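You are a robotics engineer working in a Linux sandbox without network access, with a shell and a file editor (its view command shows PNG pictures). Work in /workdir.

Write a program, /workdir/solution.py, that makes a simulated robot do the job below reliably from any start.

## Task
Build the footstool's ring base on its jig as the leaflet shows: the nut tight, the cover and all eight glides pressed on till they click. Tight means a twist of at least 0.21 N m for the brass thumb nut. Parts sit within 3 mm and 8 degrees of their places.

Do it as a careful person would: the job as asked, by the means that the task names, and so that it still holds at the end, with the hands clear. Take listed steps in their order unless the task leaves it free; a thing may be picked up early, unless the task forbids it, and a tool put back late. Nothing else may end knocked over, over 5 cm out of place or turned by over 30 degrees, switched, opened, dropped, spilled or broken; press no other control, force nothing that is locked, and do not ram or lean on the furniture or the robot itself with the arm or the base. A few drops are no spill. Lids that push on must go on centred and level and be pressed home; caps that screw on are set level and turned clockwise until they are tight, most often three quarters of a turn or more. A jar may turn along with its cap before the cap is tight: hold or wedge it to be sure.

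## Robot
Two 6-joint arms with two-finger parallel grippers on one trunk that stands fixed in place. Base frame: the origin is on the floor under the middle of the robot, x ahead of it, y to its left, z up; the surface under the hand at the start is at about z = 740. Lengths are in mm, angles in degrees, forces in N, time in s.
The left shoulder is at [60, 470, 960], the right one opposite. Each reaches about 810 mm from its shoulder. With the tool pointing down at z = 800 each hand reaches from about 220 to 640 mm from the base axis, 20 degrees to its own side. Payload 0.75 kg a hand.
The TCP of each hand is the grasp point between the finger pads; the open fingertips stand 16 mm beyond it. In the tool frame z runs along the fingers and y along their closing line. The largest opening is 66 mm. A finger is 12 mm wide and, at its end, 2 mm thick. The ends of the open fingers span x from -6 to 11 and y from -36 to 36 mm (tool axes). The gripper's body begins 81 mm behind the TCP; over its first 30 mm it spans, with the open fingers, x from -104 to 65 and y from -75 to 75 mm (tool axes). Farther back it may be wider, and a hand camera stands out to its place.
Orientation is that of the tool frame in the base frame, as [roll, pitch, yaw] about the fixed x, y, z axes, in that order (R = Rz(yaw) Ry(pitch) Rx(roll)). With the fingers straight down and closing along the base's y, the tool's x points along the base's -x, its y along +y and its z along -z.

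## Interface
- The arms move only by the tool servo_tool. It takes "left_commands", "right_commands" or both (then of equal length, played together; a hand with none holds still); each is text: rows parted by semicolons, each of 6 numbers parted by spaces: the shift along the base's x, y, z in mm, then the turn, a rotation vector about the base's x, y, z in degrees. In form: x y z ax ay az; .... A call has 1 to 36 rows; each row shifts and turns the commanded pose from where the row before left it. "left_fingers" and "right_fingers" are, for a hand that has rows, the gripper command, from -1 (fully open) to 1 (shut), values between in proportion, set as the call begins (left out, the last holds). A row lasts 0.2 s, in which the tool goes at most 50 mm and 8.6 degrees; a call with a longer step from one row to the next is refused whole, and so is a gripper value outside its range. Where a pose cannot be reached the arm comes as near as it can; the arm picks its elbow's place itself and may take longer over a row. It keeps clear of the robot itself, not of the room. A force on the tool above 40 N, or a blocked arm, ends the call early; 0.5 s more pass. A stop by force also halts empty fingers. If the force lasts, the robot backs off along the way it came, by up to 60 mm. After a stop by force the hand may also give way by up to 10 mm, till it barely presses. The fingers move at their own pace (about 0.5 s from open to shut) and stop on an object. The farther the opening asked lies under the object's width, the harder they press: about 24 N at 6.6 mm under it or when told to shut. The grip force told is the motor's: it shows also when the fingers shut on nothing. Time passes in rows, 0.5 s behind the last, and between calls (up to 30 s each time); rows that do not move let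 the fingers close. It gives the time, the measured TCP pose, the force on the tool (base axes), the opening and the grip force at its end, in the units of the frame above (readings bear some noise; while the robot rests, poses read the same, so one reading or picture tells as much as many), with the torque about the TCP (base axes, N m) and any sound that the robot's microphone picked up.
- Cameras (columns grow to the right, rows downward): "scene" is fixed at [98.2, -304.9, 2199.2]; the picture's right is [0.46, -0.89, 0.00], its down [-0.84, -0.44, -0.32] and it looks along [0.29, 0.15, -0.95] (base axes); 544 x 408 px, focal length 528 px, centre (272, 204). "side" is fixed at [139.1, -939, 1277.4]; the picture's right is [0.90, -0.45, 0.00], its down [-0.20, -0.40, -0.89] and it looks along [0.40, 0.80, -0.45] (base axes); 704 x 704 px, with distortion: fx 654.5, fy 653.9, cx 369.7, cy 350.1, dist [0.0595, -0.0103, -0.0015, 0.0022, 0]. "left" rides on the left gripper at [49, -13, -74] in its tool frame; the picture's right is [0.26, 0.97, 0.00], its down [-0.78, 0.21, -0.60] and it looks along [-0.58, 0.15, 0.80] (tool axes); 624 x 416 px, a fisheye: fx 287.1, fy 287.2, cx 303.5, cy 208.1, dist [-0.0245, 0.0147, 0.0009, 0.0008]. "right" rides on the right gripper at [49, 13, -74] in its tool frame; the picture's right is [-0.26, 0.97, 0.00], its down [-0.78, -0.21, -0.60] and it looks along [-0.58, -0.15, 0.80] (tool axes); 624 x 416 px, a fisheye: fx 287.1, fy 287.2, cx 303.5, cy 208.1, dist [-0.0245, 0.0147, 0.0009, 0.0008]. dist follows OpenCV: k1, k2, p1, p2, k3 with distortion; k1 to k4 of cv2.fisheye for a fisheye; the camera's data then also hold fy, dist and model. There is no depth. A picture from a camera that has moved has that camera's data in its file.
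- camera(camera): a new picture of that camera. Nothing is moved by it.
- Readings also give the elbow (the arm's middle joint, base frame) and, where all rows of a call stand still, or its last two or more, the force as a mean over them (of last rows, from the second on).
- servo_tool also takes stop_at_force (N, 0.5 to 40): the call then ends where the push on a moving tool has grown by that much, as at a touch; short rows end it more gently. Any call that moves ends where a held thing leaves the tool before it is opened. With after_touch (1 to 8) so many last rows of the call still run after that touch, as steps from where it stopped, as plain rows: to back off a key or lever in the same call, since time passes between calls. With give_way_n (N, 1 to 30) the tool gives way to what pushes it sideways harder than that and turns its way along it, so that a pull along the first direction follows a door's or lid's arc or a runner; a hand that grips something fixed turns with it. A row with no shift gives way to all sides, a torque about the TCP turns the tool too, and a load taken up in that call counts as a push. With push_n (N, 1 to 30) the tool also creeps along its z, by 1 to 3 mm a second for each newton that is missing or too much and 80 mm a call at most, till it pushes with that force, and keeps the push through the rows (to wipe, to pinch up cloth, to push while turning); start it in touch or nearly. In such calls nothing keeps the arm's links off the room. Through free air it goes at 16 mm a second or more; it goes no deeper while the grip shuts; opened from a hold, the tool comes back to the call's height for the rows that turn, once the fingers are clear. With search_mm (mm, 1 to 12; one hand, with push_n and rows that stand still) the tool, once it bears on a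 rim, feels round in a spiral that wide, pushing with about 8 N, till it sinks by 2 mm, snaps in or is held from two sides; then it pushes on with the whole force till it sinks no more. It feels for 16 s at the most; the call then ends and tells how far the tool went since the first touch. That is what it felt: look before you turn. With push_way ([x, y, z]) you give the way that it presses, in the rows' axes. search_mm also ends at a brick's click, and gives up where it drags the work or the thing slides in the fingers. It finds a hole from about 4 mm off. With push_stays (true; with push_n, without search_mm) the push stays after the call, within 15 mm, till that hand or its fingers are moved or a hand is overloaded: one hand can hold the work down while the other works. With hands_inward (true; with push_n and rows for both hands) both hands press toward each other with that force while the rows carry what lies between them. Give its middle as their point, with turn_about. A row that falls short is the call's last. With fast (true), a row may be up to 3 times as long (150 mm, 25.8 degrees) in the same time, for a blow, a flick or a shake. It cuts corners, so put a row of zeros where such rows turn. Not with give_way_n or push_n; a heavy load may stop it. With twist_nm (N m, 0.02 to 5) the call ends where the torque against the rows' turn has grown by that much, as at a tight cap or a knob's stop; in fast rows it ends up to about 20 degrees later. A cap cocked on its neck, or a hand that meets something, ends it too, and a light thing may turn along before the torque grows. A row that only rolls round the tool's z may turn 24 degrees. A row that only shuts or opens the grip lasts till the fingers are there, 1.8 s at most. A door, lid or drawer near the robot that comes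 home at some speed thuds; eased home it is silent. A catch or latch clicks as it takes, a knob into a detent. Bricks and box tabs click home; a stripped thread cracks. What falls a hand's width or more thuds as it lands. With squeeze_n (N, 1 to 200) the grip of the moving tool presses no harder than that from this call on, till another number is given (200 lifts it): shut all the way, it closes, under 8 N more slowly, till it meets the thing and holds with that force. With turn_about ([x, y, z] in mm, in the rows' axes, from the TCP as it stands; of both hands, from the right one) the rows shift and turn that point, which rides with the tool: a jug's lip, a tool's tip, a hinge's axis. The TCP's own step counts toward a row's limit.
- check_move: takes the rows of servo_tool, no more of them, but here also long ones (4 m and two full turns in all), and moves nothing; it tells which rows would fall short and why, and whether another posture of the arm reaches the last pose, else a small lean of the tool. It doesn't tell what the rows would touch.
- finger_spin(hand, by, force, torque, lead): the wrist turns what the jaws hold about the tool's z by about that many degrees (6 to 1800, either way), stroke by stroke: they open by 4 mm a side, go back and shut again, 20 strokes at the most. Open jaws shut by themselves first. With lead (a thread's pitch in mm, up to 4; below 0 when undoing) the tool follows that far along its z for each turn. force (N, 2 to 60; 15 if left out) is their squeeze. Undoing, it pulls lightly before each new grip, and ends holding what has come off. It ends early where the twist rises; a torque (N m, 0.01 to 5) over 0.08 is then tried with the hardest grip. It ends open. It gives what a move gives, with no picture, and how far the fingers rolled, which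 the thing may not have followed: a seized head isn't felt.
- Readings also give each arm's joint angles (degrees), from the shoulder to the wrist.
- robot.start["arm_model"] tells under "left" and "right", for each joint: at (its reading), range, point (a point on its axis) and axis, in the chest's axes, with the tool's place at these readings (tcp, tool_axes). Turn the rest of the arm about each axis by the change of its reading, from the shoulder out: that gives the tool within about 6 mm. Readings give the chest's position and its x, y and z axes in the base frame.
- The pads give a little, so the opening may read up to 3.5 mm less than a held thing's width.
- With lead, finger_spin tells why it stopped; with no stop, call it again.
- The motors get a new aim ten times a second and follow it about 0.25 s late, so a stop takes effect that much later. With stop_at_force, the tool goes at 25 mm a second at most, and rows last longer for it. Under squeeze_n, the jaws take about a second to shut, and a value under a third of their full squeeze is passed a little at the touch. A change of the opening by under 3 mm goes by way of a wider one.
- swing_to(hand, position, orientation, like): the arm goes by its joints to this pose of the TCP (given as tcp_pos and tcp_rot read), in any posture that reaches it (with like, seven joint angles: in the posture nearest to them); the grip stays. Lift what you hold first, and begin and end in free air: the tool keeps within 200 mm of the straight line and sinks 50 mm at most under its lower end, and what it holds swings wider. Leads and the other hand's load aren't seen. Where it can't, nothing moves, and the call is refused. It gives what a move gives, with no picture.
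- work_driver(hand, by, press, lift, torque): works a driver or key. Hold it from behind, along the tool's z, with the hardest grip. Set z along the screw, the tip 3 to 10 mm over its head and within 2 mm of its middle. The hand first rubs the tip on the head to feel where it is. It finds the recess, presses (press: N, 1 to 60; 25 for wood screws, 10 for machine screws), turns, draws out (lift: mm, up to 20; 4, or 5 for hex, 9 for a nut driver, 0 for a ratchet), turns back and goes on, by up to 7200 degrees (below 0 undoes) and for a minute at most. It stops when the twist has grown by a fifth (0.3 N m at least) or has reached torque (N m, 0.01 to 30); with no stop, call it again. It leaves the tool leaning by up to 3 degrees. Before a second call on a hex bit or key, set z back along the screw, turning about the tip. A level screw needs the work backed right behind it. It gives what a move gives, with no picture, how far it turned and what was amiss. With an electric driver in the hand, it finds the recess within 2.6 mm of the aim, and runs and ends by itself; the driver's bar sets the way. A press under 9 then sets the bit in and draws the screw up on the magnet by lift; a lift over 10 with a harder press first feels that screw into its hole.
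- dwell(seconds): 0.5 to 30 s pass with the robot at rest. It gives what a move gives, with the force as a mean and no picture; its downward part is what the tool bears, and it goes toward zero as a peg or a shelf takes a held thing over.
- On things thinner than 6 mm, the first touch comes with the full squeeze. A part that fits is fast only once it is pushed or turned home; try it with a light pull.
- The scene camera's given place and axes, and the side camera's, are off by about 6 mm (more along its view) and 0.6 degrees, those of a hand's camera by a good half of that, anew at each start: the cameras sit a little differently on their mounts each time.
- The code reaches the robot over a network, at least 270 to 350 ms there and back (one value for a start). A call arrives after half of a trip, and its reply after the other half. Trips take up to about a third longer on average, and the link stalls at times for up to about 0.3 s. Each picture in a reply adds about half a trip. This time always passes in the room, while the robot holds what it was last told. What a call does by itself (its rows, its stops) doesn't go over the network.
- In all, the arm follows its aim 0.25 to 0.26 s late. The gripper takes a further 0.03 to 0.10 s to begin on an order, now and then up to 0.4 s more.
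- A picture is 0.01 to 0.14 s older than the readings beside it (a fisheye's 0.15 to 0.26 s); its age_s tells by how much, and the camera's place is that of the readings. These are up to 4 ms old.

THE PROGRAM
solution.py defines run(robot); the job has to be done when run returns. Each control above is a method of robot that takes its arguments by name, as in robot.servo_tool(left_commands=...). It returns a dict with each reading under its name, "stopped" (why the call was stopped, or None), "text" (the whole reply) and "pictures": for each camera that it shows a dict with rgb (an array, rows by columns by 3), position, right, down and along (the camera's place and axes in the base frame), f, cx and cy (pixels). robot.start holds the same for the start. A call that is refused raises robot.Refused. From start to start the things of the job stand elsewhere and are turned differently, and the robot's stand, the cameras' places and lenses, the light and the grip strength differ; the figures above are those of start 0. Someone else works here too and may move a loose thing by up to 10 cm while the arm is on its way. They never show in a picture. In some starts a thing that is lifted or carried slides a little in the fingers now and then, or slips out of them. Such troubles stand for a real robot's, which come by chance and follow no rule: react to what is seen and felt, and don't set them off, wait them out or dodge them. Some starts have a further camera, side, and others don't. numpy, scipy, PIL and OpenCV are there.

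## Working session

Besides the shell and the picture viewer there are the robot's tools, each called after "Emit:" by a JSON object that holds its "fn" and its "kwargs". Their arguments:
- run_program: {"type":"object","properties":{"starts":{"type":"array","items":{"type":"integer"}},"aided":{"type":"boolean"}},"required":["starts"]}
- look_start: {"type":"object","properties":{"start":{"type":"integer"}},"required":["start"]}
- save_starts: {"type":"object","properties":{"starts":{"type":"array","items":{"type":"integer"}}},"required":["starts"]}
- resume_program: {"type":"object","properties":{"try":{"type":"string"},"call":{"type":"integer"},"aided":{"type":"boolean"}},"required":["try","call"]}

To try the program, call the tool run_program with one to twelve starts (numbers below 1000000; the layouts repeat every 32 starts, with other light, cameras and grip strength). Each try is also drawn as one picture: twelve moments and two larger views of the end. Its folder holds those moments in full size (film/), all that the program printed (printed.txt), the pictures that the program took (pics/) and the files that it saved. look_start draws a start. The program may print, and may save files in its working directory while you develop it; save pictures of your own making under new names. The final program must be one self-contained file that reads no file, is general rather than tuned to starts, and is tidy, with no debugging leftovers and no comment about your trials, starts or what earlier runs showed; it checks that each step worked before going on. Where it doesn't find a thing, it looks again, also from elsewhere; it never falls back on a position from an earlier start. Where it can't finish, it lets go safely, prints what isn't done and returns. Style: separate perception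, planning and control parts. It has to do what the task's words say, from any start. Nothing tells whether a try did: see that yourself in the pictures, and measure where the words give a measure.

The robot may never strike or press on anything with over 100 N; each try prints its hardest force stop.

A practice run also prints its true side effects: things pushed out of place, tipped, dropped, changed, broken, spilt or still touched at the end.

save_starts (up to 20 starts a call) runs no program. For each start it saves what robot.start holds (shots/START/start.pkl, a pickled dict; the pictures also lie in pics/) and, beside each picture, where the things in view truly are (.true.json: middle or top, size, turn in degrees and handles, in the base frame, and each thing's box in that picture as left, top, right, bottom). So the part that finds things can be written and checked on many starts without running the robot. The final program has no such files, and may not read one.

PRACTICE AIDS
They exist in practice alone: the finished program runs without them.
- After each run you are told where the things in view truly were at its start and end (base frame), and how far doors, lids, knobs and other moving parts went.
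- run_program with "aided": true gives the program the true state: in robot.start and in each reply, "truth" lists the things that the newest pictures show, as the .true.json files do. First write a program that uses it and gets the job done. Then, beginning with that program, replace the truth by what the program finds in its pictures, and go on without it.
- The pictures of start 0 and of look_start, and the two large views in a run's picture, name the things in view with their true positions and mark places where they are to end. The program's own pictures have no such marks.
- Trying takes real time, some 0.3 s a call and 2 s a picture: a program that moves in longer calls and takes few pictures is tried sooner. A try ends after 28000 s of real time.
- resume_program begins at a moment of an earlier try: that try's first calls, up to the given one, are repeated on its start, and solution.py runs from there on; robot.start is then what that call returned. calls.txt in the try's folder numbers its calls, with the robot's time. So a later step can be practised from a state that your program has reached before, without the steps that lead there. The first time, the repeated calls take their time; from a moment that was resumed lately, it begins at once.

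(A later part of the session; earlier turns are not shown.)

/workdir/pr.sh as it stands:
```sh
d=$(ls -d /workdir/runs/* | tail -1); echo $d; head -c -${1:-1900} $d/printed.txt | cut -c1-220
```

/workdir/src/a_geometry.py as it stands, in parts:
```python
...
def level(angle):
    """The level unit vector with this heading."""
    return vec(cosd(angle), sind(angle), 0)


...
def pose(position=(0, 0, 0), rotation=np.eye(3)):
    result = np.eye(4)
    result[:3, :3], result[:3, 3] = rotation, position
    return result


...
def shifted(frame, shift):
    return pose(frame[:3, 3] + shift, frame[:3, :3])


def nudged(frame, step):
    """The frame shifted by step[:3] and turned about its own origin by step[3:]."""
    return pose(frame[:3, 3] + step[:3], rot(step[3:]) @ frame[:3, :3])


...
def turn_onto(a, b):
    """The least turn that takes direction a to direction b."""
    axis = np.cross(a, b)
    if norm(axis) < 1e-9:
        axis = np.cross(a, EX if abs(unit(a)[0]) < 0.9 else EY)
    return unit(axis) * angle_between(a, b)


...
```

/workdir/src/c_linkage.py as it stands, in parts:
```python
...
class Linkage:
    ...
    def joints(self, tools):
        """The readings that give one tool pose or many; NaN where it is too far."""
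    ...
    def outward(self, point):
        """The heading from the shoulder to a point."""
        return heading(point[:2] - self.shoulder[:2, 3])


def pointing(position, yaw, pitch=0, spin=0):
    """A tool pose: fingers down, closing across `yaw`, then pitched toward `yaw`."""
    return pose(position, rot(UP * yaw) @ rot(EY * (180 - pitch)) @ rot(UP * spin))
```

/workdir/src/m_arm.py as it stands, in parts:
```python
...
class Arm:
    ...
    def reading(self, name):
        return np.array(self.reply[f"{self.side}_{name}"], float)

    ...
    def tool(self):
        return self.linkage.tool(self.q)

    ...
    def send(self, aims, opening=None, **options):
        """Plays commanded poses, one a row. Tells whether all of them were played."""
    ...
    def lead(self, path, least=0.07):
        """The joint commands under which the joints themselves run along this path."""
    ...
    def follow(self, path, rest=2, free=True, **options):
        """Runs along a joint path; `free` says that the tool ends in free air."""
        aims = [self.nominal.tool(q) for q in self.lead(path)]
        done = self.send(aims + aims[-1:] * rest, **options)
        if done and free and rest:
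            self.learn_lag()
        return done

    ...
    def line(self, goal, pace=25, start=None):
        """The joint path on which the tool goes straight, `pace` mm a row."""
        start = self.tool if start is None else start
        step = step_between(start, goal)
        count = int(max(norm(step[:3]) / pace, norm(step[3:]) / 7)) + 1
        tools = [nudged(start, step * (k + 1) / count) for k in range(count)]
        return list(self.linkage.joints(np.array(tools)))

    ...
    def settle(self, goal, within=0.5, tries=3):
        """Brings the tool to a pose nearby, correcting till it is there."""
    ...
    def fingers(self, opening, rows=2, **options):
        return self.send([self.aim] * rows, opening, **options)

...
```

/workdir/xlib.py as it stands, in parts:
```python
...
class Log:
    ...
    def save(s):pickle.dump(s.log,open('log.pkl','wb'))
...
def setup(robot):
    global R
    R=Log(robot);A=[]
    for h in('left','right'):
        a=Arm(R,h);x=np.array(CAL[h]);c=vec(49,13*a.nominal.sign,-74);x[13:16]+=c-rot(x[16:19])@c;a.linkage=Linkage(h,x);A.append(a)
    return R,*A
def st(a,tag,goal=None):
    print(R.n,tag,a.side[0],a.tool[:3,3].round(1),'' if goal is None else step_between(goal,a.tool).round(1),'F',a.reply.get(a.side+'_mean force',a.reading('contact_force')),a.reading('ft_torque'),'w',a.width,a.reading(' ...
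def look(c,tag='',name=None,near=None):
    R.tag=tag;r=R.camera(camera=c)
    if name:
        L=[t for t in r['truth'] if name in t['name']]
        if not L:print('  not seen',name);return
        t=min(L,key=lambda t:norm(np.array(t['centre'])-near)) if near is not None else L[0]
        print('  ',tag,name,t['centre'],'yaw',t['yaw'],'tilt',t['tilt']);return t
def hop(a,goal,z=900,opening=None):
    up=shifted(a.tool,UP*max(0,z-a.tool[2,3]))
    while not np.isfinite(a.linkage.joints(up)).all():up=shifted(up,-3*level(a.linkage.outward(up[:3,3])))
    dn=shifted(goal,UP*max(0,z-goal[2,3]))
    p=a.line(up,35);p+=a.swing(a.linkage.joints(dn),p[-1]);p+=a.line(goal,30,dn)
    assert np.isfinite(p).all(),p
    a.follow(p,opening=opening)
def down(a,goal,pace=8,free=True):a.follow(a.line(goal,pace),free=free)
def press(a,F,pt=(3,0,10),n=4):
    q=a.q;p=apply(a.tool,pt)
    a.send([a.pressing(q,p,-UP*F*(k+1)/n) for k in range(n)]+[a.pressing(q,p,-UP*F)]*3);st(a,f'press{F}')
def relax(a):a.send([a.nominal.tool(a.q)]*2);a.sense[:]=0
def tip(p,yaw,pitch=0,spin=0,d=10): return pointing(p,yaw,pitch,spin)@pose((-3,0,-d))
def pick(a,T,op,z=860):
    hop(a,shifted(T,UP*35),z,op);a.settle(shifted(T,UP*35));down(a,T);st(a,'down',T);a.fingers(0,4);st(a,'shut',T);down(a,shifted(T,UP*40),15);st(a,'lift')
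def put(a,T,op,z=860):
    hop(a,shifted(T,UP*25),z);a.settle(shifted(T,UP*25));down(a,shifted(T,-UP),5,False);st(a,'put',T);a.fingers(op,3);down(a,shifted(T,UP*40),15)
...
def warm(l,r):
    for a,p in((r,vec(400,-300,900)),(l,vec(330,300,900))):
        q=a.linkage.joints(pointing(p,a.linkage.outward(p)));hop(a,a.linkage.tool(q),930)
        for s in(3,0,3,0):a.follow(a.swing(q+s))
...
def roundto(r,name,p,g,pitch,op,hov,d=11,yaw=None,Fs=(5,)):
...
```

View /workdir/v/a.png

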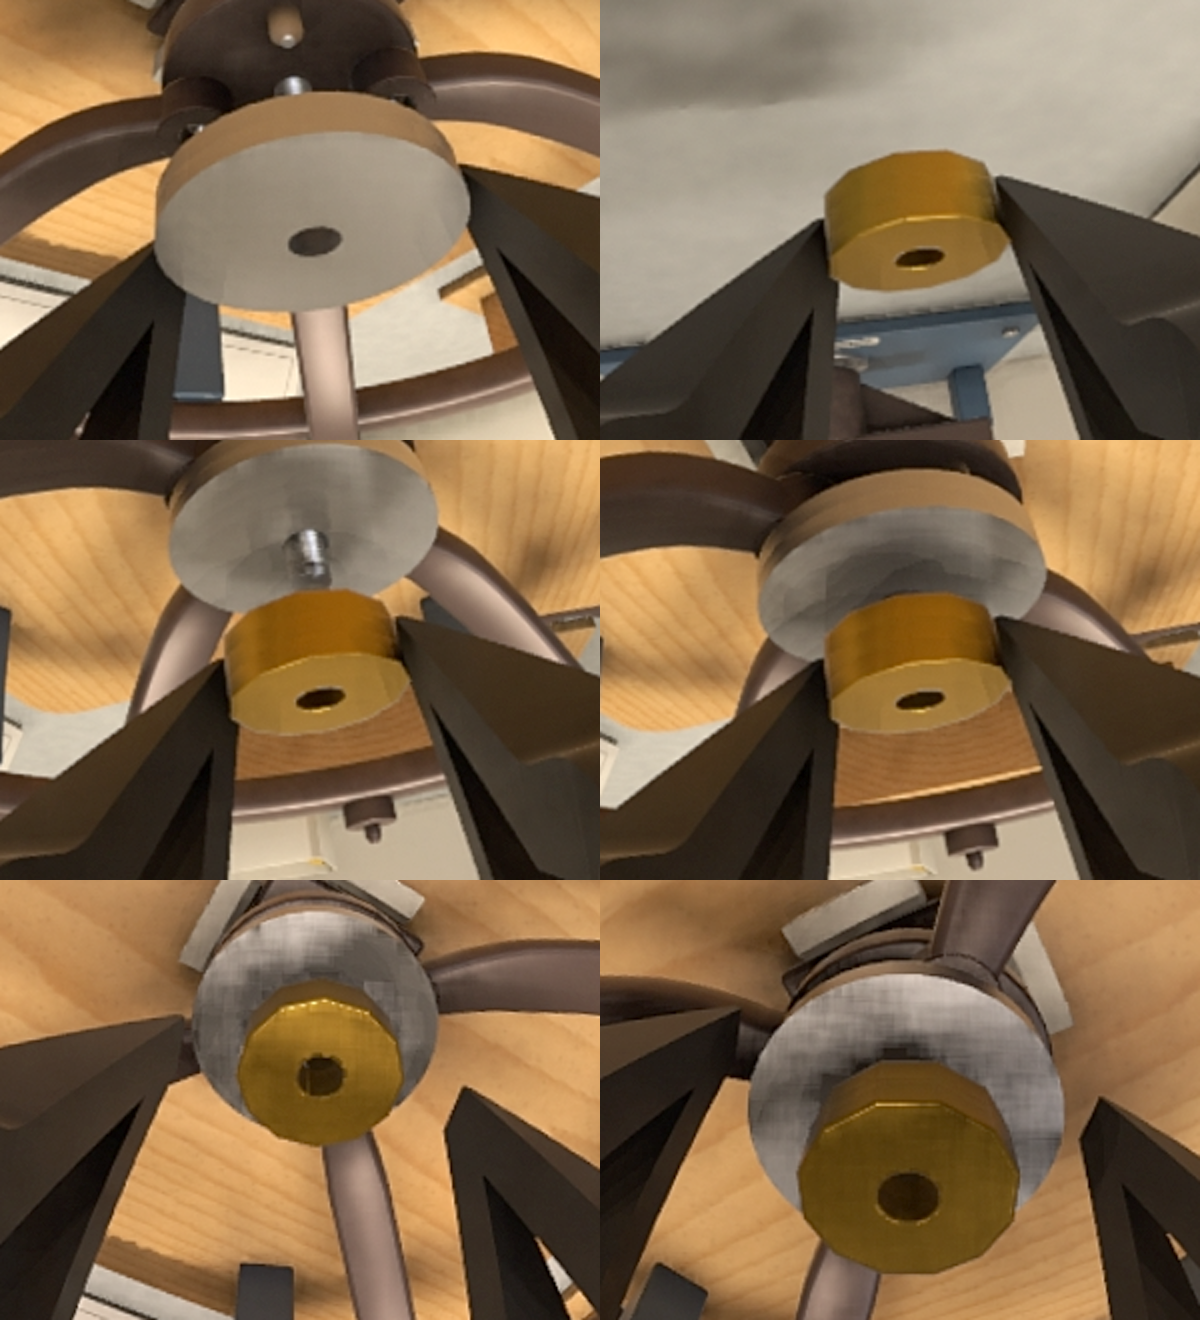

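```bash
cd /workdir; cat > solution.py <<'E'
import sys
sys.path.insert(0,'/workdir')
from xlib import *
def roll(a,to,pace,**k):
    q=a.nominal.joints(a.aim);n=int(abs(to-q[5])/pace)+1
    return a.send([a.nominal.tool(np.r_[q[:5],v]) for v in np.linspace(q[5],to,n+1)[1:]]+[a.nominal.tool(np.r_[q[:5],to])]*2,**k)
def run(robot):
    R,l,r=setup(robot)
    try:
        T0=l.tool;down(l,shifted(T0,UP*25));down(l,T0,4)
        z=826
        for k in range(10):
            roll(l,150,8.3,opening=46);T=pose(J+UP*(z+12),l.tool[:3,:3]);T=nudged(T,np.r_[0,0,0,turn_onto(T[:3,2],-UP)]);l.settle(T,.7);l.fingers(0,3);st(l,'grip',T)
            for to in(50,-50,-150):
                ok=roll(l,to,8.3,twist_nm=.35);st(l,f'roll {l.q[5]:.0f}')
                if not ok:break
            z=look('left','spun','nut')['centre'][2]
            l.fingers(46,2)
            if not ok:break
        down(l,shifted(l.tool,UP*40),10);look('left','done','nut')
    finally:R.save()
E
sed -n 204,208p runs/012_start5/calls.txt
```

```text
204 345.6 s servo_tool
205 346.8 s servo_tool
206 348.1 s servo_tool
207 407.7 s finger_spin
208 408.1 s camera
```

Emit:
{"fn": "resume_program", "kwargs": {"try": "012_start5", "call": 206, "aided": true}}

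```text
start 5: the program ran to its end; ended at 577 s after 90 calls; force stops 0; side effects: none; picture: runs/013_start5/film.png
truly, at the start (base frame, mm): stool leg middle [623.0, 345.0, 750.0], turned -49.0 degrees; stool leg middle [357.0, 451.0, 756.0], turned -105.0 degrees; stool leg middle [469.0, 373.0, 782.0], turned -90.0 degrees; stool leg middle [358.0, 252.0, 752.0], turned -179.0 degrees; stool hub middle [577.0, -197.0, 783.0], turned -172.0 degrees; clamp disc middle [547.0, -281.0, 759.0], turned -90.0 degrees; brass thumb nut middle [660.0, -288.0, 746.0], turned -166.0 degrees; hub cover middle [324.0, -367.0, 750.0], turned -177.0 degrees; ring glide middle [359.0, -262.0, 756.0], turned 41.0 degrees; ring glide middle [519.0, -400.0, 747.0], turned 60.0 degrees; ring glide middle [470.0, -335.0, 756.0], turned 37.0 degrees; ring glide middle [378.0, -407.0, 747.0], turned -88.0 degrees; ring glide middle [390.0, -117.0, 751.0], turned -178.0 degrees; ring glide middle [311.0, -287.0, 756.0], turned 89.0 degrees; ring glide middle [272.0, -193.0, 747.0], turned 91.0 degrees; ring glide middle [484.0, -201.0, 756.0], turned -24.0 degrees
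truly, at the end (base frame, mm): stool leg middle [524.0, 14.0, 820.0], turned -45.0 degrees; stool leg middle [524.0, 133.0, 820.0], turned 46.0 degrees; stool leg middle [405.0, 133.0, 820.0], turned 135.0 degrees; stool leg middle [358.0, 252.0, 752.0], turned -179.0 degrees; stool hub middle [464.0, 74.0, 789.0], turned 179.0 degrees; clamp disc middle [464.0, 74.0, 809.0], turned -135.0 degrees; brass thumb nut middle [464.0, 74.0, 819.0], turned -166.0 degrees; hub cover middle [324.0, -367.0, 750.0], turned -177.0 degrees; ring glide middle [359.0, -262.0, 756.0], turned 41.0 degrees; ring glide middle [519.0, -400.0, 747.0], turned 60.0 degrees; ring glide middle [470.0, -335.0, 756.0], turned 36.0 degrees; ring glide middle [378.0, -407.0, 747.0], turned -88.0 degrees; ring glide middle [390.0, -117.0, 751.0], turned -178.0 degrees; ring glide middle [311.0, -287.0, 756.0], turned 89.0 degrees; ring glide middle [272.0, -193.0, 747.0], turned 91.0 degrees; ring glide middle [484.0, -201.0, 756.0], turned -24.0 degrees
2 roll -149 l [463.2  74.  830.6]  F [0.38, -0.6, 4.58] [-0.02 -0.04  0.11] w 30.2 22.5
   spun nut [464.0, 74.0, 823.0] yaw 89.0 tilt 0
40 grip l [463.6  75.  831.8] [-0.4  1.  -3.2  0.3  0.  -0. ] F [-2.78, 2.87, 2.76] [-0.09 -0.04  0.12] w 30.4 22.2
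41 roll 49 l [464.9  74.7 831.4]  F [-6.38, 6.98, 1.75] [-0.06 -0.2   0.16] w 30.4 22.0
42 roll -49 l [464.2  74.6 831. ]  F [-1.28, 0.85, 2.57] [ 0.05 -0.23  0.1 ] w 30.5 21.7
43 roll -148 l [463.3  74.1 829.7]  F [4.9, -4.13, 5.17] [ 0.   -0.2   0.11] w 30.5 21.9
   spun nut [464.0, 74.0, 822.0] yaw 150.0 tilt 0
51 grip l [464.6  72.5 838.3] [ 0.6 -1.5  4.3  0.2 -0.2 -0.2] F [-0.01, -0.36, -1.0] [-0.12 -0.01  0.1 ] w 30.5 22.0
52 roll 50 l [463.   73.4 843.2]  F [-14.3, 13.37, -6.25] [-0.02 -0.04  0.17] w 30.5 21.8
53 roll -49 l [466.   75.2 842.7]  F [-7.81, 7.99, -6.21] [-0.03  0.01  0.14] w 30.5 21.8
54 roll -149 l [466.1  72.1 838.5]  F [6.74, -6.68, -5.45] [-0.14 -0.2   0.12] w 30.5 21.7
   spun nut [465.0, 73.0, 822.0] yaw -147.0 tilt 1
62 grip l [465.   71.4 838.7] [ 1.  -2.6  4.7 -0.6 -0.3  0.1] F [10.4, -9.4, -0.5] [ 0.03 -0.01 -0.01] w 30.1 21.8
63 roll 50 l [462.5  73.6 842.1]  F [-13.29, 13.2, -5.2] [ 0.06 -0.02  0.13] w 30.1 22.2
64 roll -49 l [466.5  76.  841.4]  F [-4.89, 5.54, -4.45] [0.1  0.1  0.12] w 30.1 21.8
65 roll -148 l [466.3  72.4 837.9]  F [11.05, -10.15, -2.45] [0.03 0.05 0.12] w 30.1 22.2
   spun nut [464.0, 73.0, 821.0] yaw -86.0 tilt 1
73 grip l [463.9  73.4 833.8] [-0.1 -0.6  0.8 -0.1  0.2 -0. ] F [1.94, -1.47, -1.74] [-0.04 -0.1  -0.02] w 30.5 22.0
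74 roll 50 l [463.7  74.3 838.5]  F [-7.37, 7.47, -5.62] [0.13 0.13 0.13] w 30.6 22.1
75 roll -49 l [465.7  74.6 838.4]  F [-8.92, 8.34, -6.93] [-0.04 -0.01  0.14] w 30.6 21.6
76 roll -148 l [465.5  72.8 833.8]  F [9.95, -9.73, -3.9] [-0.04 -0.13  0.08] w 30.6 22.7
   spun nut [465.0, 73.0, 820.0] yaw -27.0 tilt 1
84 grip l [464.1  73.7 829.7] [ 0.1 -0.3 -2.3  0.1 -0.2 -0. ] F [-5.45, 5.62, 2.04] [-0.11 -0.1   0.08] w 30.4 21.4
85 roll 50 l [463.8  73.9 829.4]  F [-8.8, 8.98, 1.03] [-0.07 -0.18  0.13] w 30.6 22.3
   !! 86 {'stopped in row 10 (left hand)': 'the torque grew by the amount asked; the commanded pose is now the measured one'} stopped in row 10 (left hand): the torque grew by the amount asked; the commanded pose is now the measured one
86 roll -19 l [461.   80.9 829.7]  F [-5.5  5.  -0.9] [ 0.03 -0.23 -0.37] w 29.0 22.4
   spun nut [464.0, 74.0, 819.0] yaw -166.0 tilt 0
   done nut [464.0, 74.0, 819.0] yaw -166.0 tilt 0
```

```bash
sh /workdir/pr.sh
```

```text
/workdir/runs/013_start5
7 grip l [464.3  72.7 840.6] [ 0.3 -1.3  2.6  0.1 -0.   0.3] F [9.49, -9.22, -0.34] [0.11 0.07 0.05] w 30.1 21.3
8 roll 50 l [462.6  75.  844.2]  F [-10.78, 9.62, -4.38] [0.06 0.02 0.14] w 30.1 22.0
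9 roll -50 l [465.3  77.5 843.9]  F [-10.7, 10.22, -6.31] [-0.1  -0.19  0.16] w 30.2 21.8
10 roll -149 l [466.   74.4 840.6]  F [9.88, -9.78, -3.16] [-0.03 -0.16  0.12] w 30.2 22.0
   spun nut [464.0, 75.0, 826.0] yaw -30.0 tilt 1
18 grip l [464.   71.9 841.5] [ 0.  -2.1  3.5 -0.6 -0.2  0.1] F [8.82, -8.98, -0.62] [0.   0.23 0.  ] w 30.3 22.0
19 roll 49 l [463.   75.3 844.6]  F [-10.36, 9.94, -5.79] [0.03 0.02 0.22] w 30.3 21.9
20 roll -50 l [466.2  77.1 844.6]  F [-12.18, 11.36, -6.16] [-0.15 -0.26  0.16] w 30.3 22.5
21 roll -149 l [466.2  73.9 841.2]  F [6.1, -5.67, -3.49] [-0.09 -0.2   0.11] w 30.4 22.1
   spun nut [464.0, 75.0, 825.0] yaw 31.0 tilt 1
29 grip l [463.8  75.1 832.3] [-0.2  1.1 -4.7  0.5  0.  -0.2] F [0.02, 0.35, 4.27] [ 0.1  -0.02 -0.03] w 30.3 21.8
30 roll 49 l [465.1  74.6 831.8]  F [-7.15, 6.91, 0.89] [-0.12 -0.25  0.16] w 30.2 22.4
31 roll -49 l [465.1  74.  831.8]  F [-0.22, -0.2, 2.16] [ 0.08 -0.13  0.15] w 30.2 22.8
32 roll -149 l [463.2  74.  830.6]  F [0.38, -0.6, 4.58] [-0.02 -0.04  0.11] w 30.2 22.5
   spun nut [464.0, 74.0, 823.0] yaw 89.0 tilt 0
40 grip l [463.6  75.  831.8] [-0.4  1.  -3.2  0.3  0.  -0. ] F [-2.78, 2.87, 2.76] [-0.09 -0.04  0.12] w 30.4 22.2
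41 roll 49 l [464.9  74.7 831.4]  F [-6.38, 6.98, 1.75] [-0.06 -0.2   0.16] w 30.4 22.0
42 roll -49 l [464.2  74.6 831. ]  F [-1.28, 0.85, 2.57] [ 0.05 -0.23  0.1 ] w 30.5 21.7
43 roll -148 l [463.3  74.1 829.7]  F [4.9, -4.13, 5.17] [ 0.   -0.2   0.11] w 30.5 21.9
   spun nut [464.0, 74.0, 822.0] yaw 150.0 tilt 0
51 grip l [464.6  72.5 838.3] [
```

```bash
cd /workdir; cat >> xlib.py <<'E'
def roll(a,to,pace,**k):
    q=a.nominal.joints(a.aim);n=int(abs(to-q[5])/pace)+1
    return a.send([a.nominal.tool(np.r_[q[:5],v]) for v in np.linspace(q[5],to,n+1)[1:]]+[a.nominal.tool(np.r_[q[:5],to])]*2,**k)
E
cat > solution.py <<'E'
import sys
sys.path.insert(0,'/workdir')
from xlib import *
def run(robot):
    R,l,r=setup(robot)
    try:
        l.fingers(46,2)
        T=pose(J+UP*(819+12),l.tool[:3,:3]);T=nudged(T,np.r_[0,0,0,turn_onto(T[:3,2],-UP)])@pose((-3.2,0,0));l.settle(T,.7,5);l.fingers(0,3);st(l,'grip',T)
        for k in range(22):
            roll(l,l.nominal.joints(l.aim)[5]-4,4.1);st(l,f'roll {l.q[5]:.1f} {l.nominal.joints(l.aim)[5]-l.q[5]:.1f}')
            if k%4==3:look('left','','nut')
            if l.reading('ft_torque')[2]>.6:break
        look('left','','nut');l.fingers(46,2);look('left','open','nut')
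        roll(l,60,8);T=pose(J+UP*(819+12),l.tool[:3,:3]);T=nudged(T,np.r_[0,0,0,turn_onto(T[:3,2],-UP)])@pose((-3.2,0,0));l.settle(T,.7,5);l.fingers(0,3);st(l,'grip',T);look('left','grip','nut')
        for k in range(6):
            roll(l,l.nominal.joints(l.aim)[5]-1.5,4.1);st(l,f'roll {l.q[5]:.1f} {l.nominal.joints(l.aim)[5]-l.q[5]:.1f}')
            if k%2:look('left','','nut')
        l.fingers(46,2);down(l,shifted(l.tool,UP*40),10);look('left','done','nut')
        warm(l,r)
        T=roundto(r,'cover',vec(324,-367,750),J+UP*823.5,28,60,18,11,Fs=(3,6,10,15,20))
        r.fingers(60,3);relax(r);down(r,shifted(T,UP*40),15);look('right','free','cover')
    finally:R.save()
E
```

```text
(no output)
```

Emit:
{"fn": "resume_program", "kwargs": {"try": "013_start5", "call": 291, "aided": true}}

```text
start 5: the program ran to its end; ended at 720 s after 104 calls; force stops 0; side effects: none; picture: runs/014_start5/film.png
truly, at the start (base frame, mm): stool leg middle [623.0, 345.0, 750.0], turned -49.0 degrees; stool leg middle [357.0, 451.0, 756.0], turned -105.0 degrees; stool leg middle [469.0, 373.0, 782.0], turned -90.0 degrees; stool leg middle [358.0, 252.0, 752.0], turned -179.0 degrees; stool hub middle [577.0, -197.0, 783.0], turned -172.0 degrees; clamp disc middle [547.0, -281.0, 759.0], turned -90.0 degrees; brass thumb nut middle [660.0, -288.0, 746.0], turned -166.0 degrees; hub cover middle [324.0, -367.0, 750.0], turned -177.0 degrees; ring glide middle [359.0, -262.0, 756.0], turned 41.0 degrees; ring glide middle [519.0, -400.0, 747.0], turned 60.0 degrees; ring glide middle [470.0, -335.0, 756.0], turned 37.0 degrees; ring glide middle [378.0, -407.0, 747.0], turned -88.0 degrees; ring glide middle [390.0, -117.0, 751.0],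 turned -178.0 degrees; ring glide middle [311.0, -287.0, 756.0], turned 89.0 degrees; ring glide middle [272.0, -193.0, 747.0], turned 91.0 degrees; ring glide middle [484.0, -201.0, 756.0], turned -24.0 degrees
truly, at the end (base frame, mm): stool leg middle [523.0, 14.0, 820.0], turned -45.0 degrees; stool leg middle [524.0, 133.0, 820.0], turned 46.0 degrees; stool leg middle [405.0, 133.0, 820.0], turned 135.0 degrees; stool leg middle [358.0, 252.0, 752.0], turned -179.0 degrees; stool hub middle [464.0, 74.0, 789.0], turned 178.0 degrees; clamp disc middle [464.0, 74.0, 809.0], turned -137.0 degrees; brass thumb nut middle [464.0, 74.0, 819.0], turned -159.0 degrees; hub cover middle [324.0, -367.0, 750.0], turned -177.0 degrees; ring glide middle [359.0, -262.0, 756.0], turned 41.0 degrees; ring glide middle [519.0, -400.0, 747.0], turned 60.0 degrees; ring glide middle [470.0, -335.0, 756.0], turned 36.0 degrees; ring glide middle [378.0, -407.0, 747.0], turned -88.0 degrees; ring glide middle [390.0, -117.0, 751.0], turned -178.0 degrees; ring glide middle [311.0, -287.0, 756.0], turned 89.0 degrees; ring glide middle [272.0, -193.0, 747.0], turned 91.0 degrees; ring glide middle [484.0, -201.0, 756.0], turned -24.0 degrees
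, approached as far as the arm can': "row 1 (row 1: the arm would meet the robot's body; short by 41.0 mm and 4.0 degrees)"} None
   !! 90 {'right hand out of reach, approached as far as the arm can': "row 18 (row 18: the arm would meet the robot's body; short by 6.0 mm and 1.0 degrees)"} None
   !! 91 {'right hand out of reach, approached as far as the arm can': "row 3 (row 3: the arm would meet the robot's body; short by 3.0 mm and 0.0 degrees)"} None
   !! 92 {'right hand out of reach, approached as far as the arm can': "row 1 (row 1: the arm would meet the robot's body; short by 3.0 mm and 0.0 degrees)"} None
   !! 93 {'right hand out of reach, approached as far as the arm can': "row 5 (row 5: the arm would meet the robot's body; short by 3.0 mm and 0.0 degrees)"} None
93 in r [ 270.4 -477.2  831.2] [-126.1 -371.3  -73.1    5.6    0.1    2.8] F [ 0.6 -3.8 -1.2] [-0.02 -0.02  0.16] w 0.0 17.0
   in cover [324.0, -367.0, 750.0] yaw -177.0 tilt 0
   !! 95 {'right hand out of reach, approached as far as the arm can': "row 2 (row 2: the arm would meet the robot's body; short by 48.0 mm and 1.0 degrees)"} None
95 press3 r [ 257.5 -519.8  822.8]  F [-0.8  4.5  1.9] [-0.05  0.04 -0.16] w 0.0 17.7
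   !! 96 {'right hand out of reach, approached as far as the arm can': "row 1 (row 1: the arm would meet the robot's body; short by 43.0 mm and 1.0 degrees)"} None
96 press6 r [ 257.6 -519.9  822.9]  F [-0.2  4.9  1.3] [-0.04  0.06 -0.18] w 0.0 17.3
   !! 97 {'right hand out of reach, approached as far as the arm can': "row 1 (row 1: the arm would meet the robot's body; short by 3.0 mm and 1.0 degrees)"} None
97 press10 r [ 257.7 -520.2  822.9]  F [-0.8  4.3  1.4] [-0.04  0.04 -0.14] w 0.0 17.9
   !! 98 {'right hand out of reach, approached as far as the arm can': "row 1 (row 1: the arm would meet the robot's body; short by 4.0 mm and 1.0 degrees)"} None
98 press15 r [ 257.9 -520.4  823. ]  F [0.  3.8 1.8] [-0.06  0.07 -0.16] w 0.0 17.1
   !! 99 {'right hand out of reach, approached as far as the arm can': "row 1 (row 1: the arm would meet the robot's body; short by 4.0 mm and 1.0 degrees)"} None
99 press20 r [ 257.7 -520.9  822.9]  F [-0.7  2.4  0.7] [-0.07  0.04 -0.13] w 0.0 17.2
   pressed cover [324.0, -367.0, 750.0] yaw -177.0 tilt 0
   !! 103 {'right hand out of reach, approached as far as the arm can': "row 12 (row 12: the arm can't take that pose from this posture; short by 12.0 mm and 4.0 degrees)"} None
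   free cover [324.0, -367.0, 750.0] yaw -177.0 tilt 0
```

```bash
sh /workdir/pr.sh
```

```text
/workdir/runs/014_start5
7 grip l [466.4  74.8 830.4] [-0.7  0.5 -0.6 -0.2  0.5  0.3] F [-2.66, 1.52, -1.35] [-0.18 -0.11 -0.07] w 30.7 21.5
8 roll 47.5 -0.6 l [466.4  74.6 831. ]  F [-9.78, 7.67, -1.27] [-0.31 -0.1   0.17] w 30.7 21.6
9 roll 43.3 -0.5 l [466.4  74.6 831.3]  F [-6.0, 4.2, -0.63] [-0.06 -0.28  0.21] w 30.7 21.8
10 roll 39.4 -0.6 l [466.5  74.5 831.3]  F [2.12, -3.49, 0.07] [0.21 0.2  0.26] w 30.7 21.8
11 roll 35.3 -0.4 l [466.4  74.3 831.3]  F [-4.05, 2.43, -0.44] [ 0.09 -0.28  0.29] w 30.7 21.7
    nut [464.0, 75.0, 820.0] yaw -142.0 tilt 1
13 roll 31.3 -0.5 l [466.4  74.3 831.4]  F [-2.95, 1.57, -0.26] [ 0.18 -0.22  0.37] w 30.7 22.5
14 roll 27.3 -0.5 l [466.3  74.2 831.4]  F [-5.15, 3.05, -0.25] [ 0.04 -0.19  0.37] w 30.7 22.2
15 roll 23.7 -0.9 l [466.1  74.  831.6]  F [-5.11, 2.16, -0.55] [-0.06 -0.13  0.45] w 30.6 21.6
16 roll 19.2 -0.4 l [465.6  74.2 831.8]  F [-7.27, 5.06, -0.19] [-0.06 -0.09  0.4 ] w 31.2 21.9
    nut [464.0, 75.0, 820.0] yaw -154.0 tilt 1
18 roll 14.9 -0.1 l [465.3  74.3 832.6]  F [-11.83, 8.38, -5.84] [-0.03 -0.03  0.39] w 31.3 22.1
19 roll 11.1 -0.3 l [465.5  74.1 832.7]  F [0.16, -2.09, -3.32] [0.23 0.12 0.28] w 31.5 21.8
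20 roll 6.8 0.0 l [465.2  74.2 833.3]  F [-11.2, 8.24, -5.8] [ 0.02 -0.12  0.26] w 31.1 21.8
21 roll 2.8 -0.0 l [465.6  73.8 833.3]  F [1.21, -2.69, -2.88] [0.19 0.09 0.2 ] w 31.0 22.1
    nut [464.0, 75.0, 820.0] yaw -155.0 tilt 1
23 roll -1.5 0.3 l [465.2  73.9 833.2]  F [-6.19, 4.22, -4.75] [ 0.04 -0.09  0.13] w 30.7 22.4
24 roll -4.9 -0.3 l [464.8  74.4 833.5]  F [-13.22, 9.9, -5.64] [-0.09 -0.02  0.31] w 30.3 21.6
25 roll -9.0 -0.2 l [464.2  74.9 833.7]  F [-13.82, 10.65, -5.61] [ 0.02 -0.07  0.42] w 30.5 21.7
26 roll -12.5 -0.7 l [464.1  75.  833.7]  F [-8.99, 5.95, -3.46] [-0.01  0.04  0.48] w 30.5 21.6
    nut [464.0, 75.0, 820.0] yaw -158.0 tilt 1
28 roll -16.7 -0.5 l [463.8  75.6 833.7]  F [-9.92, 6.86, -3.76] [0.02 0.07 0.4 ] w 30.7 22.0
29 roll -21.0 -0.2 l [463.8  76.5 833.6]  F [-14.57, 11.22, -4.29] [-0.01  0.04  0.39] w 30.8 22.0
30 roll -25.3 0.1 l [464.1  77.3 833.6]  F [-10.36, 8.4, -2.72] [0.01 0.07 0.25] w 30.9 21.7
31 roll -29.4 0.2 l [464.5  78.6 833.9]  F [-11.59, 9.26, -2.07] [ 0.09 -0.14  0.3 ] w 30.5 21.5
    nut [465.0, 74.0, 820.0] yaw -158.0 tilt 1
33 roll -33.2 -0.0 l [464.4  79.3 833.8]  F [-12.8, 10.21, -2.45] [ 0.06 -0.17  0.32] w 30.2 21.5
34 roll -37.1 -0.1 l [464.5  80.2 833.9]  F [-18.75, 15.99, -2.33] [-0.06 -0.08  0.39] w 30.2 21.6
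    nut [465.0, 74.0, 820.0] yaw -159.0 tilt 1
   open nut [464.0, 74.0, 819.0] yaw -159.0 tilt 0
44 grip l [468.6  75.3 830.7] [ 1.5  0.5 -0.3  0.1 -0.3  0.1] F [6.76, -6.57, -0.49] [-0.09 -0.17 -0.12] w 31.1 21.9
   grip nut [464.0, 74.0, 819.0] yaw -159.0 tilt 0
46 roll 59.7 -0.6 l [468.8  75.4 830.6]  F [11.39, -11.07, 0.05] [0.21 0.12 0.23] w 31.0 22.1
47 roll 58.0 -0.4 l [468.5  75.3 830.9]  F [-3.97, 2.89, -0.92] [-0.13 -0.21  0.22] w 30.8 21.6
    nut [464.0, 74.0, 819.0] yaw -159.0 tilt 0
49 roll 56.6 -0.5 l [468.8  75.2 830.8]  F [8.22, -8.27, 0.19] [-0.16 -0.09  0.21] w 30.7 21.8
50 roll 54.8 -0.2 l [468.4  75.  830.9]  F [2.99, -4.18, -0.04] [-0.04 -0.13  0.2 ] w 30.8 22.2
    nut [464.0, 74.0, 819.0] yaw -159.0 tilt 0
52 roll 53.7 -0.6 l [468.2  74.9 830.9]  F [3.95, -4.76, -0.3] [-0.03 -0.09  0.24] w 30.5 21.6
53 roll 52.2 -0.7 l [468.3  74.9 831. ]  F [4.52, -6.2, -0.03] [0.04 0.09 0.38] w 30.4 22.3
    nut [464.0, 74.0, 819.0] yaw -159.0 tilt 0
   done nut [464.0, 74.0, 819.0] yaw -159.0 tilt 0
   !! 68 {'right hand out of reach, approached as far as the arm can': "row 8 (row 8: the arm can't take that pose from this posture; short by 8.0 mm and 1.0 degrees)"} None
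   !! 70 {'right hand out of reach, approached as far as the arm can': 'row 5 (row 5: joint 6 at its end (1 is at the shoulder); short by 5.0 mm and 8.0 degrees)'} None
   !! 71 {'right hand out of reach, approached as far as the arm can': 'row 8 (row 8: joint 6 at its end (1 is at the shoulder); short by 2.0 mm and 3.0 degrees)'} None
   !! 72 {'right hand out of reach, approached as far as the arm can': 'row 1 (row 1: joint 6 at its end (1 is at the shoulder); short by 12.0 mm and 3.0 degrees)'} None
   !! 73 {'right hand out of reach, approached as far as the arm can': 'row 4 (row 4: joint 6 at its end (1 is at the shoulder); short by 5.0 mm and 9.0 degrees)'} None
73 down r [ 367.6 -443.2  831.5] [ 45.9 -75.3  70.4  36.7  -1.3 -96. ] F [ 4.6  3.4 -2.2] [ 0.04  0.02 -0.21] w 60.0 0.0
74 shut r [ 366.6 -444.   831.3] [ 45.  -76.   70.2  36.4  -1.1 -95.8] F [4.22, 2.25, -1.7] [0.08 0.01 0.06] w 0.0 17.3
   !! 75 {'right hand out of reach, approached as far as the arm can': 'row 2 (row 2: joint 6 at its end (1 is at the shoulder); short by 4.0 mm and 6.0 degrees)'} None
75 lift r [ 375.6 -447.4  835.9]  F [ 4.3  2.9 -1.8] [-0.04 -0.04 -0.12] w 0.0 17.4
   held cover [324.0, -367.0, 750.0] yaw -177.0 tilt 0
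   !! 77 {'right hand out of reach, approached as far as the arm can': 'row 5 (row 5: joint 6 at its end (1 is at the shoulder); short by 3.0 mm and 6.0 degrees)'} None
   !! 78 {'right hand out of reach, approached as far as the arm can': 'row 1 (row 1: joint 6 at its end (1 is at the shoulder); short by 24.0 mm and 6.0 degrees)'} None
   !! 79 {'right hand out of reach, approached as far as the arm can': 'row 1 (row 1: joint 6 at its end (1 is at the shoulder); short by 37.0 mm and 6.0 degrees)'} None
   !! 80 {'right hand out of reach, approached as far as the arm can': "row 5 (row 5: the arm would meet the robot's body; short by 42.0 mm and 5.0 degrees)"} None
   !! 81 {'right hand out of reach, approached as far as the arm can': "row 1 (row 1: the arm would meet the robot's body; short by 47.0 mm and 8.0 degrees)"} None
81 hover r [ 256.6 -546.8  830.7] [-206.  -618.8   -3.9   31.3   16.1  -92.6] F [1.2 1.6 0.9] [-0.03  0.02 -0.17] w 0.0 17.5
   hover cover [324.0, -367.0, 750.0] yaw -177.0 tilt 0
   !! 83 {'right hand out of reach, approached as far as the arm can': "row 1 (row 1: the arm would meet the robot's body; short by 45.0 mm and 8.0 degrees)"} None
   !! 84 {'right hand out of reach, approached as far as the arm can': "row 1 (row 1: the arm would meet the robot's body; short by 41.0 mm and 4.0 degrees)"} None
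   !! 85 {'right hand out of reach, approached as far as the arm can': "row 1 (row 1: the arm would meet the robot's body; short by 39.0 mm and 4.0 degrees)"} None
   !! 86 {'right hand out of reach, approached as far as the arm can': "row 1 (row 1: the arm would meet the robot's body; short by 39.0 mm and 4.0 degrees)"} None
   !! 87 {'right hand out of reach, approached as far as the arm can': "row 1 (row 1: the arm would meet the robot's body; short by 40.0 mm and 4.0 degrees)"} None
   !! 88 {'right hand out of reach, approached as far as the arm can': "row 1 (row 1: the arm would meet the robot's body; short by 39.0 mm and 4.0 degrees)"} None
88 hover r [ 256.2 -546.5  830.4] [-140.4 -440.7  -73.8    0.1    0.1   -0. ] F [1.2 1.  2.1] [-0.01  0.   -0.13] w 0.0 16.3
   !! 89 {'right hand out of reach, approached as far as the arm can': "row 1 (row 1: the arm would meet the robot's body; short by 41.0 mm and 4.0 degrees)"} None
   !! 90 {'right hand out of reach, approached as far as the arm can': "row 18 (row 18: the arm would meet the robot's body; short by 6.0 mm and 1.0 degrees)"} None
   !! 91 {'right hand out of reach, approached as far as the arm can': "row 3 (row 3: the arm would meet the robot's body; short by 3.0 mm and 0.0 degrees)"} None
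   !! 92 {'right hand out of reach, approached as far as the arm can': "row 1 (row 1: the arm would meet the robot's body; short by 3.0 mm and
```

```bash
cd /workdir; cat > solution.py <<'E'
import sys
sys.path.insert(0,'/workdir')
from xlib import *
def run(robot):
    R,l,r=setup(robot)
    try:
        warm(l,r)
        p=vec(324,-367,750);T=tip(p,r.linkage.outward(p)+90,28,0,11);pick(r,T,60,900);look('right','held','cover')
        g=J+UP*823.5;T=tip(g,53,28,0,11)
        hop(r,shifted(T,UP*22),915);r.settle(shifted(T,UP*22));st(r,'hover',T);t=look(r.side,'hover','cover',g)
        T=shifted(r.tool,g-t['centre']);r.settle(shifted(T,UP*18),tries=6);st(r,'hover',T)
        down(r,shifted(T,UP*4),3,False);st(r,'in',T);look(r.side,'in','cover',g)
        for F in(3,6,10,15):press(r,F,n=1)
        look(r.side,'pressed','cover',g)
        r.fingers(60,3);st(r,'open');relax(r);down(r,shifted(T,UP*40),15);look('right','free','cover')
        # flip a glide onto its side and back
        p=vec(519,-400,747);y=r.linkage.outward(p)+90
        pick(r,tip(p+UP,y,-38,0,12),40,860);look('right','held','glide',p)
        put(r,tip(p+UP*4,y,48,0,12),40,800);look('right','on side','glide',p);R.dwell(seconds=3);t=look('right','on side','glide',p)
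        p=vec(*t['centre']);pick(r,tip(p,y,48,0,12),40,800);look('right','held','glide',p)
        put(r,tip(p*(1,1,0)+UP*751,y,-20,0,12),40,800);look('right','upright','glide',p)
        hop(r,pointing(vec(480,-200,900),33),900)
        # small steps
        rng=np.random.default_rng(0);D=[]
        for a in(r,):
            T=a.tool
            for k in range(50):
                g=shifted(T,rng.normal(0,1.5,3));q0=a.q;c0=a.nominal.joints(a.aim);qg=a.linkage.joints(g)
                c1=a.lead([qg])[0];n=1 if k%2 else 4
                a.send([a.nominal.tool(c) for c in np.linspace(c0,c1,n+1)[1:]]+[a.nominal.tool(c1)]);q1=a.q;a.send([a.aim]*2)
                D.append((n,q0,c0,qg,c1,q1,a.q,a.slack.copy()))
        pickle.dump(D,open('steps.pkl','wb'))
        hop(r,pointing(vec(400,-300,900),33),900)
        # drag
        T=tip(J+level(180)*145+UP*827,-90,0,0,8);hop(l,shifted(T,UP*40),900,50);down(l,T);l.fingers(0,3);st(l,'ring',T)
        for k in range(1,9):l.follow(l.line(shifted(T,vec(-12,3,0)*k),4,shifted(T,vec(-12,3,0)*(k-1))),free=False);st(l,'drag',T)
        relax(l);l.fingers(50,3);down(l,shifted(l.tool,UP*60));look('left','dragged','hub')
    finally:R.save()
E
sed -n 347,351p runs/014_start5/calls.txt
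```

```text
347 642.6 s servo_tool
348 643.0 s camera
349 645.0 s servo_tool
350 646.7 s servo_tool
351 648.4 s servo_tool
```

Emit:
{"fn": "resume_program", "kwargs": {"try": "014_start5", "call": 348, "aided": true}}

```text
start 5: the program ran to its end; ended at 946 s after 187 calls; force stops 0; side effects: rb jig was pushed out of place; picture: runs/015_start5/film.png
truly, at the start (base frame, mm): stool leg middle [623.0, 345.0, 750.0], turned -49.0 degrees; stool leg middle [357.0, 451.0, 756.0], turned -105.0 degrees; stool leg middle [469.0, 373.0, 782.0], turned -90.0 degrees; stool leg middle [358.0, 252.0, 752.0], turned -179.0 degrees; stool hub middle [577.0, -197.0, 783.0], turned -172.0 degrees; clamp disc middle [547.0, -281.0, 759.0], turned -90.0 degrees; brass thumb nut middle [660.0, -288.0, 746.0], turned -166.0 degrees; hub cover middle [324.0, -367.0, 750.0], turned -177.0 degrees; ring glide middle [359.0, -262.0, 756.0], turned 41.0 degrees; ring glide middle [519.0, -400.0, 747.0], turned 60.0 degrees; ring glide middle [470.0, -335.0, 756.0], turned 37.0 degrees; ring glide middle [378.0, -407.0, 747.0], turned -88.0 degrees; ring glide middle [390.0, -117.0, 751.0], turned -178.0 degrees; ring glide middle [311.0, -287.0, 756.0], turned 89.0 degrees; ring glide middle [272.0, -193.0, 747.0], turned 91.0 degrees; ring glide middle [484.0, -201.0, 756.0], turned -24.0 degrees
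truly, at the end (base frame, mm): stool leg middle [453.0, 32.0, 820.0], turned -49.0 degrees; stool leg middle [462.0, 150.0, 820.0], turned 42.0 degrees; stool leg middle [344.0, 159.0, 820.0], turned 131.0 degrees; stool leg middle [337.0, 275.0, 752.0], turned 175.0 degrees; stool hub middle [398.0, 95.0, 789.0], turned 175.0 degrees; clamp disc middle [398.0, 95.0, 809.0], turned -141.0 degrees; brass thumb nut middle [398.0, 95.0, 819.0], turned -163.0 degrees; hub cover middle [399.0, 95.0, 825.0], turned 129.0 degrees; ring glide middle [359.0, -262.0, 756.0], turned 41.0 degrees; ring glide middle [519.0, -401.0, 747.0], turned 70.0 degrees; ring glide middle [470.0, -335.0, 756.0], turned 36.0 degrees; ring glide middle [378.0, -407.0, 747.0], turned -88.0 degrees; ring glide middle [390.0, -117.0, 751.0], turned -178.0 degrees; ring glide middle [311.0, -287.0, 756.0], turned 89.0 degrees; ring glide middle [272.0, -193.0, 747.0], turned 91.0 degrees; ring glide middle [484.0, -201.0, 756.0], turned -24.0 degrees
er [462.0, 72.0, 825.0] yaw 125.0 tilt 5
33 open r [452.1  58.4 818.1]  F [4.34, 7.41, 9.42] [-0.15 -0.12 -0.01] w 59.3 0.1
   free cover [464.0, 74.0, 825.0] yaw 133.0 tilt 0
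41 down r [ 516.9 -390.2  756.5] [-0.6  0.2  0.9  0.1  0.2  0.3] F [-5.45, -3.22, 3.01] [-0.07  0.08  0.06] w 39.6 0.0
42 shut r [ 517.2 -389.9  756.2] [-0.3  0.5  0.6  0.1 -0.1  0.3] F [-5.4, -3.31, 3.33] [-0.06  0.07  0.06] w 21.0 22.4
43 lift r [ 515.2 -387.1  800.7]  F [4.53, 1.59, -4.3] [ 0.02 -0.14  0.05] w 21.0 22.3
   held glide [517.0, -396.0, 792.0] yaw 59.0 tilt 1
49 put r [ 520.2 -405.4  760.7] [ 0.2  1.4 -0.6  0.3  0.3 -0.2] F [-8.14, -0.03, 5.59] [-0.08  0.06 -0.02] w 21.0 22.3
   on side glide [520.0, -399.0, 751.0] yaw 8.0 tilt 90
   on side glide [520.0, -399.0, 751.0] yaw 8.0 tilt 90
59 down r [ 522.5 -404.7  763.2] [ 1.5  1.2  2.   0.3 -0.6  0. ] F [-3.5, -0.03, 2.95] [0.   0.14 0.06] w 40.0 0.1
60 shut r [ 522.4 -404.5  762.4] [ 1.4  1.3  1.2  0.2 -0.6  0.1] F [-3.46, 0.33, 2.55] [ 0.   -0.13 -0.06] w 20.8 21.7
61 lift r [ 520.7 -405.6  801.2]  F [7.89, -0.85, -4.75] [ 0.04 -0.07 -0.01] w 20.8 22.6
   held glide [520.0, -399.0, 791.0] yaw 10.0 tilt 90
67 put r [ 517.8 -392.1  761.7] [-1.1  0.   0.4 -0.3  0.1  0.2] F [-2.1, -0.78, 7.26] [-0.16  0.19 -0.07] w 20.8 22.3
   upright glide [519.0, -401.0, 747.0] yaw 70.0 tilt 0
175 ring l [318.5  73.1 831. ] [-0.5  2.1 -4.  -0.1  0.5 -0.3] F [0.11, -0.66, 2.98] [-0.15 -0.05 -0.01] w 24.1 22.0
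176 drag l [318.1  73.5 831.1] [-0.9  2.5 -3.9 -0.7 -0.7 -0. ] F [14.29, -15.45, -7.45] [ 0.03  0.27 -0.42] w 24.2 22.3
177 drag l [313.7  79.7 831.3] [-5.3  8.7 -3.7 -1.  -1.   0.7] F [18.35, -15.38, -8.94] [ 0.11  0.25 -0.55] w 24.2 22.1
178 drag l [307.6  87.  831.5] [-11.4  16.   -3.5  -1.   -1.1   1.5] F [19.73, -13.76, -9.23] [ 0.03  0.09 -0.42] w 24.7 22.2
179 drag l [299.6  91.5 831.8] [-19.4  20.5  -3.2  -0.7  -1.3   1.9] F [21.03, -12.25, -9.11] [ 0.04  0.38 -0.39] w 25.0 22.5
180 drag l [290.4  95.6 831.9] [-28.6  24.6  -3.1  -0.6  -1.3   2.1] F [21.16, -11.45, -9.63] [ 0.1   0.19 -0.38] w 25.0 21.7
181 drag l [278.6  98.8 832.1] [-40.4  27.8  -2.9  -0.5  -1.4   2. ] F [20.38, -9.85, -9.93] [ 0.09  0.07 -0.39] w 24.9 22.2
182 drag l [264.8 102.3 832.6] [-54.2  31.3  -2.4  -0.5  -1.4   2. ] F [20.31, -10.16, -9.91] [ 0.11  0.08 -0.33] w 24.9 21.8
183 drag l [252.7 104.5 833.1] [-66.3  33.5  -1.9  -0.4  -1.5   2.2] F [19.58, -9.84, -9.88] [ 0.15  0.17 -0.36] w 24.9 21.6
   dragged hub [398.0, 95.0, 789.0] yaw 175.0 tilt 0
```

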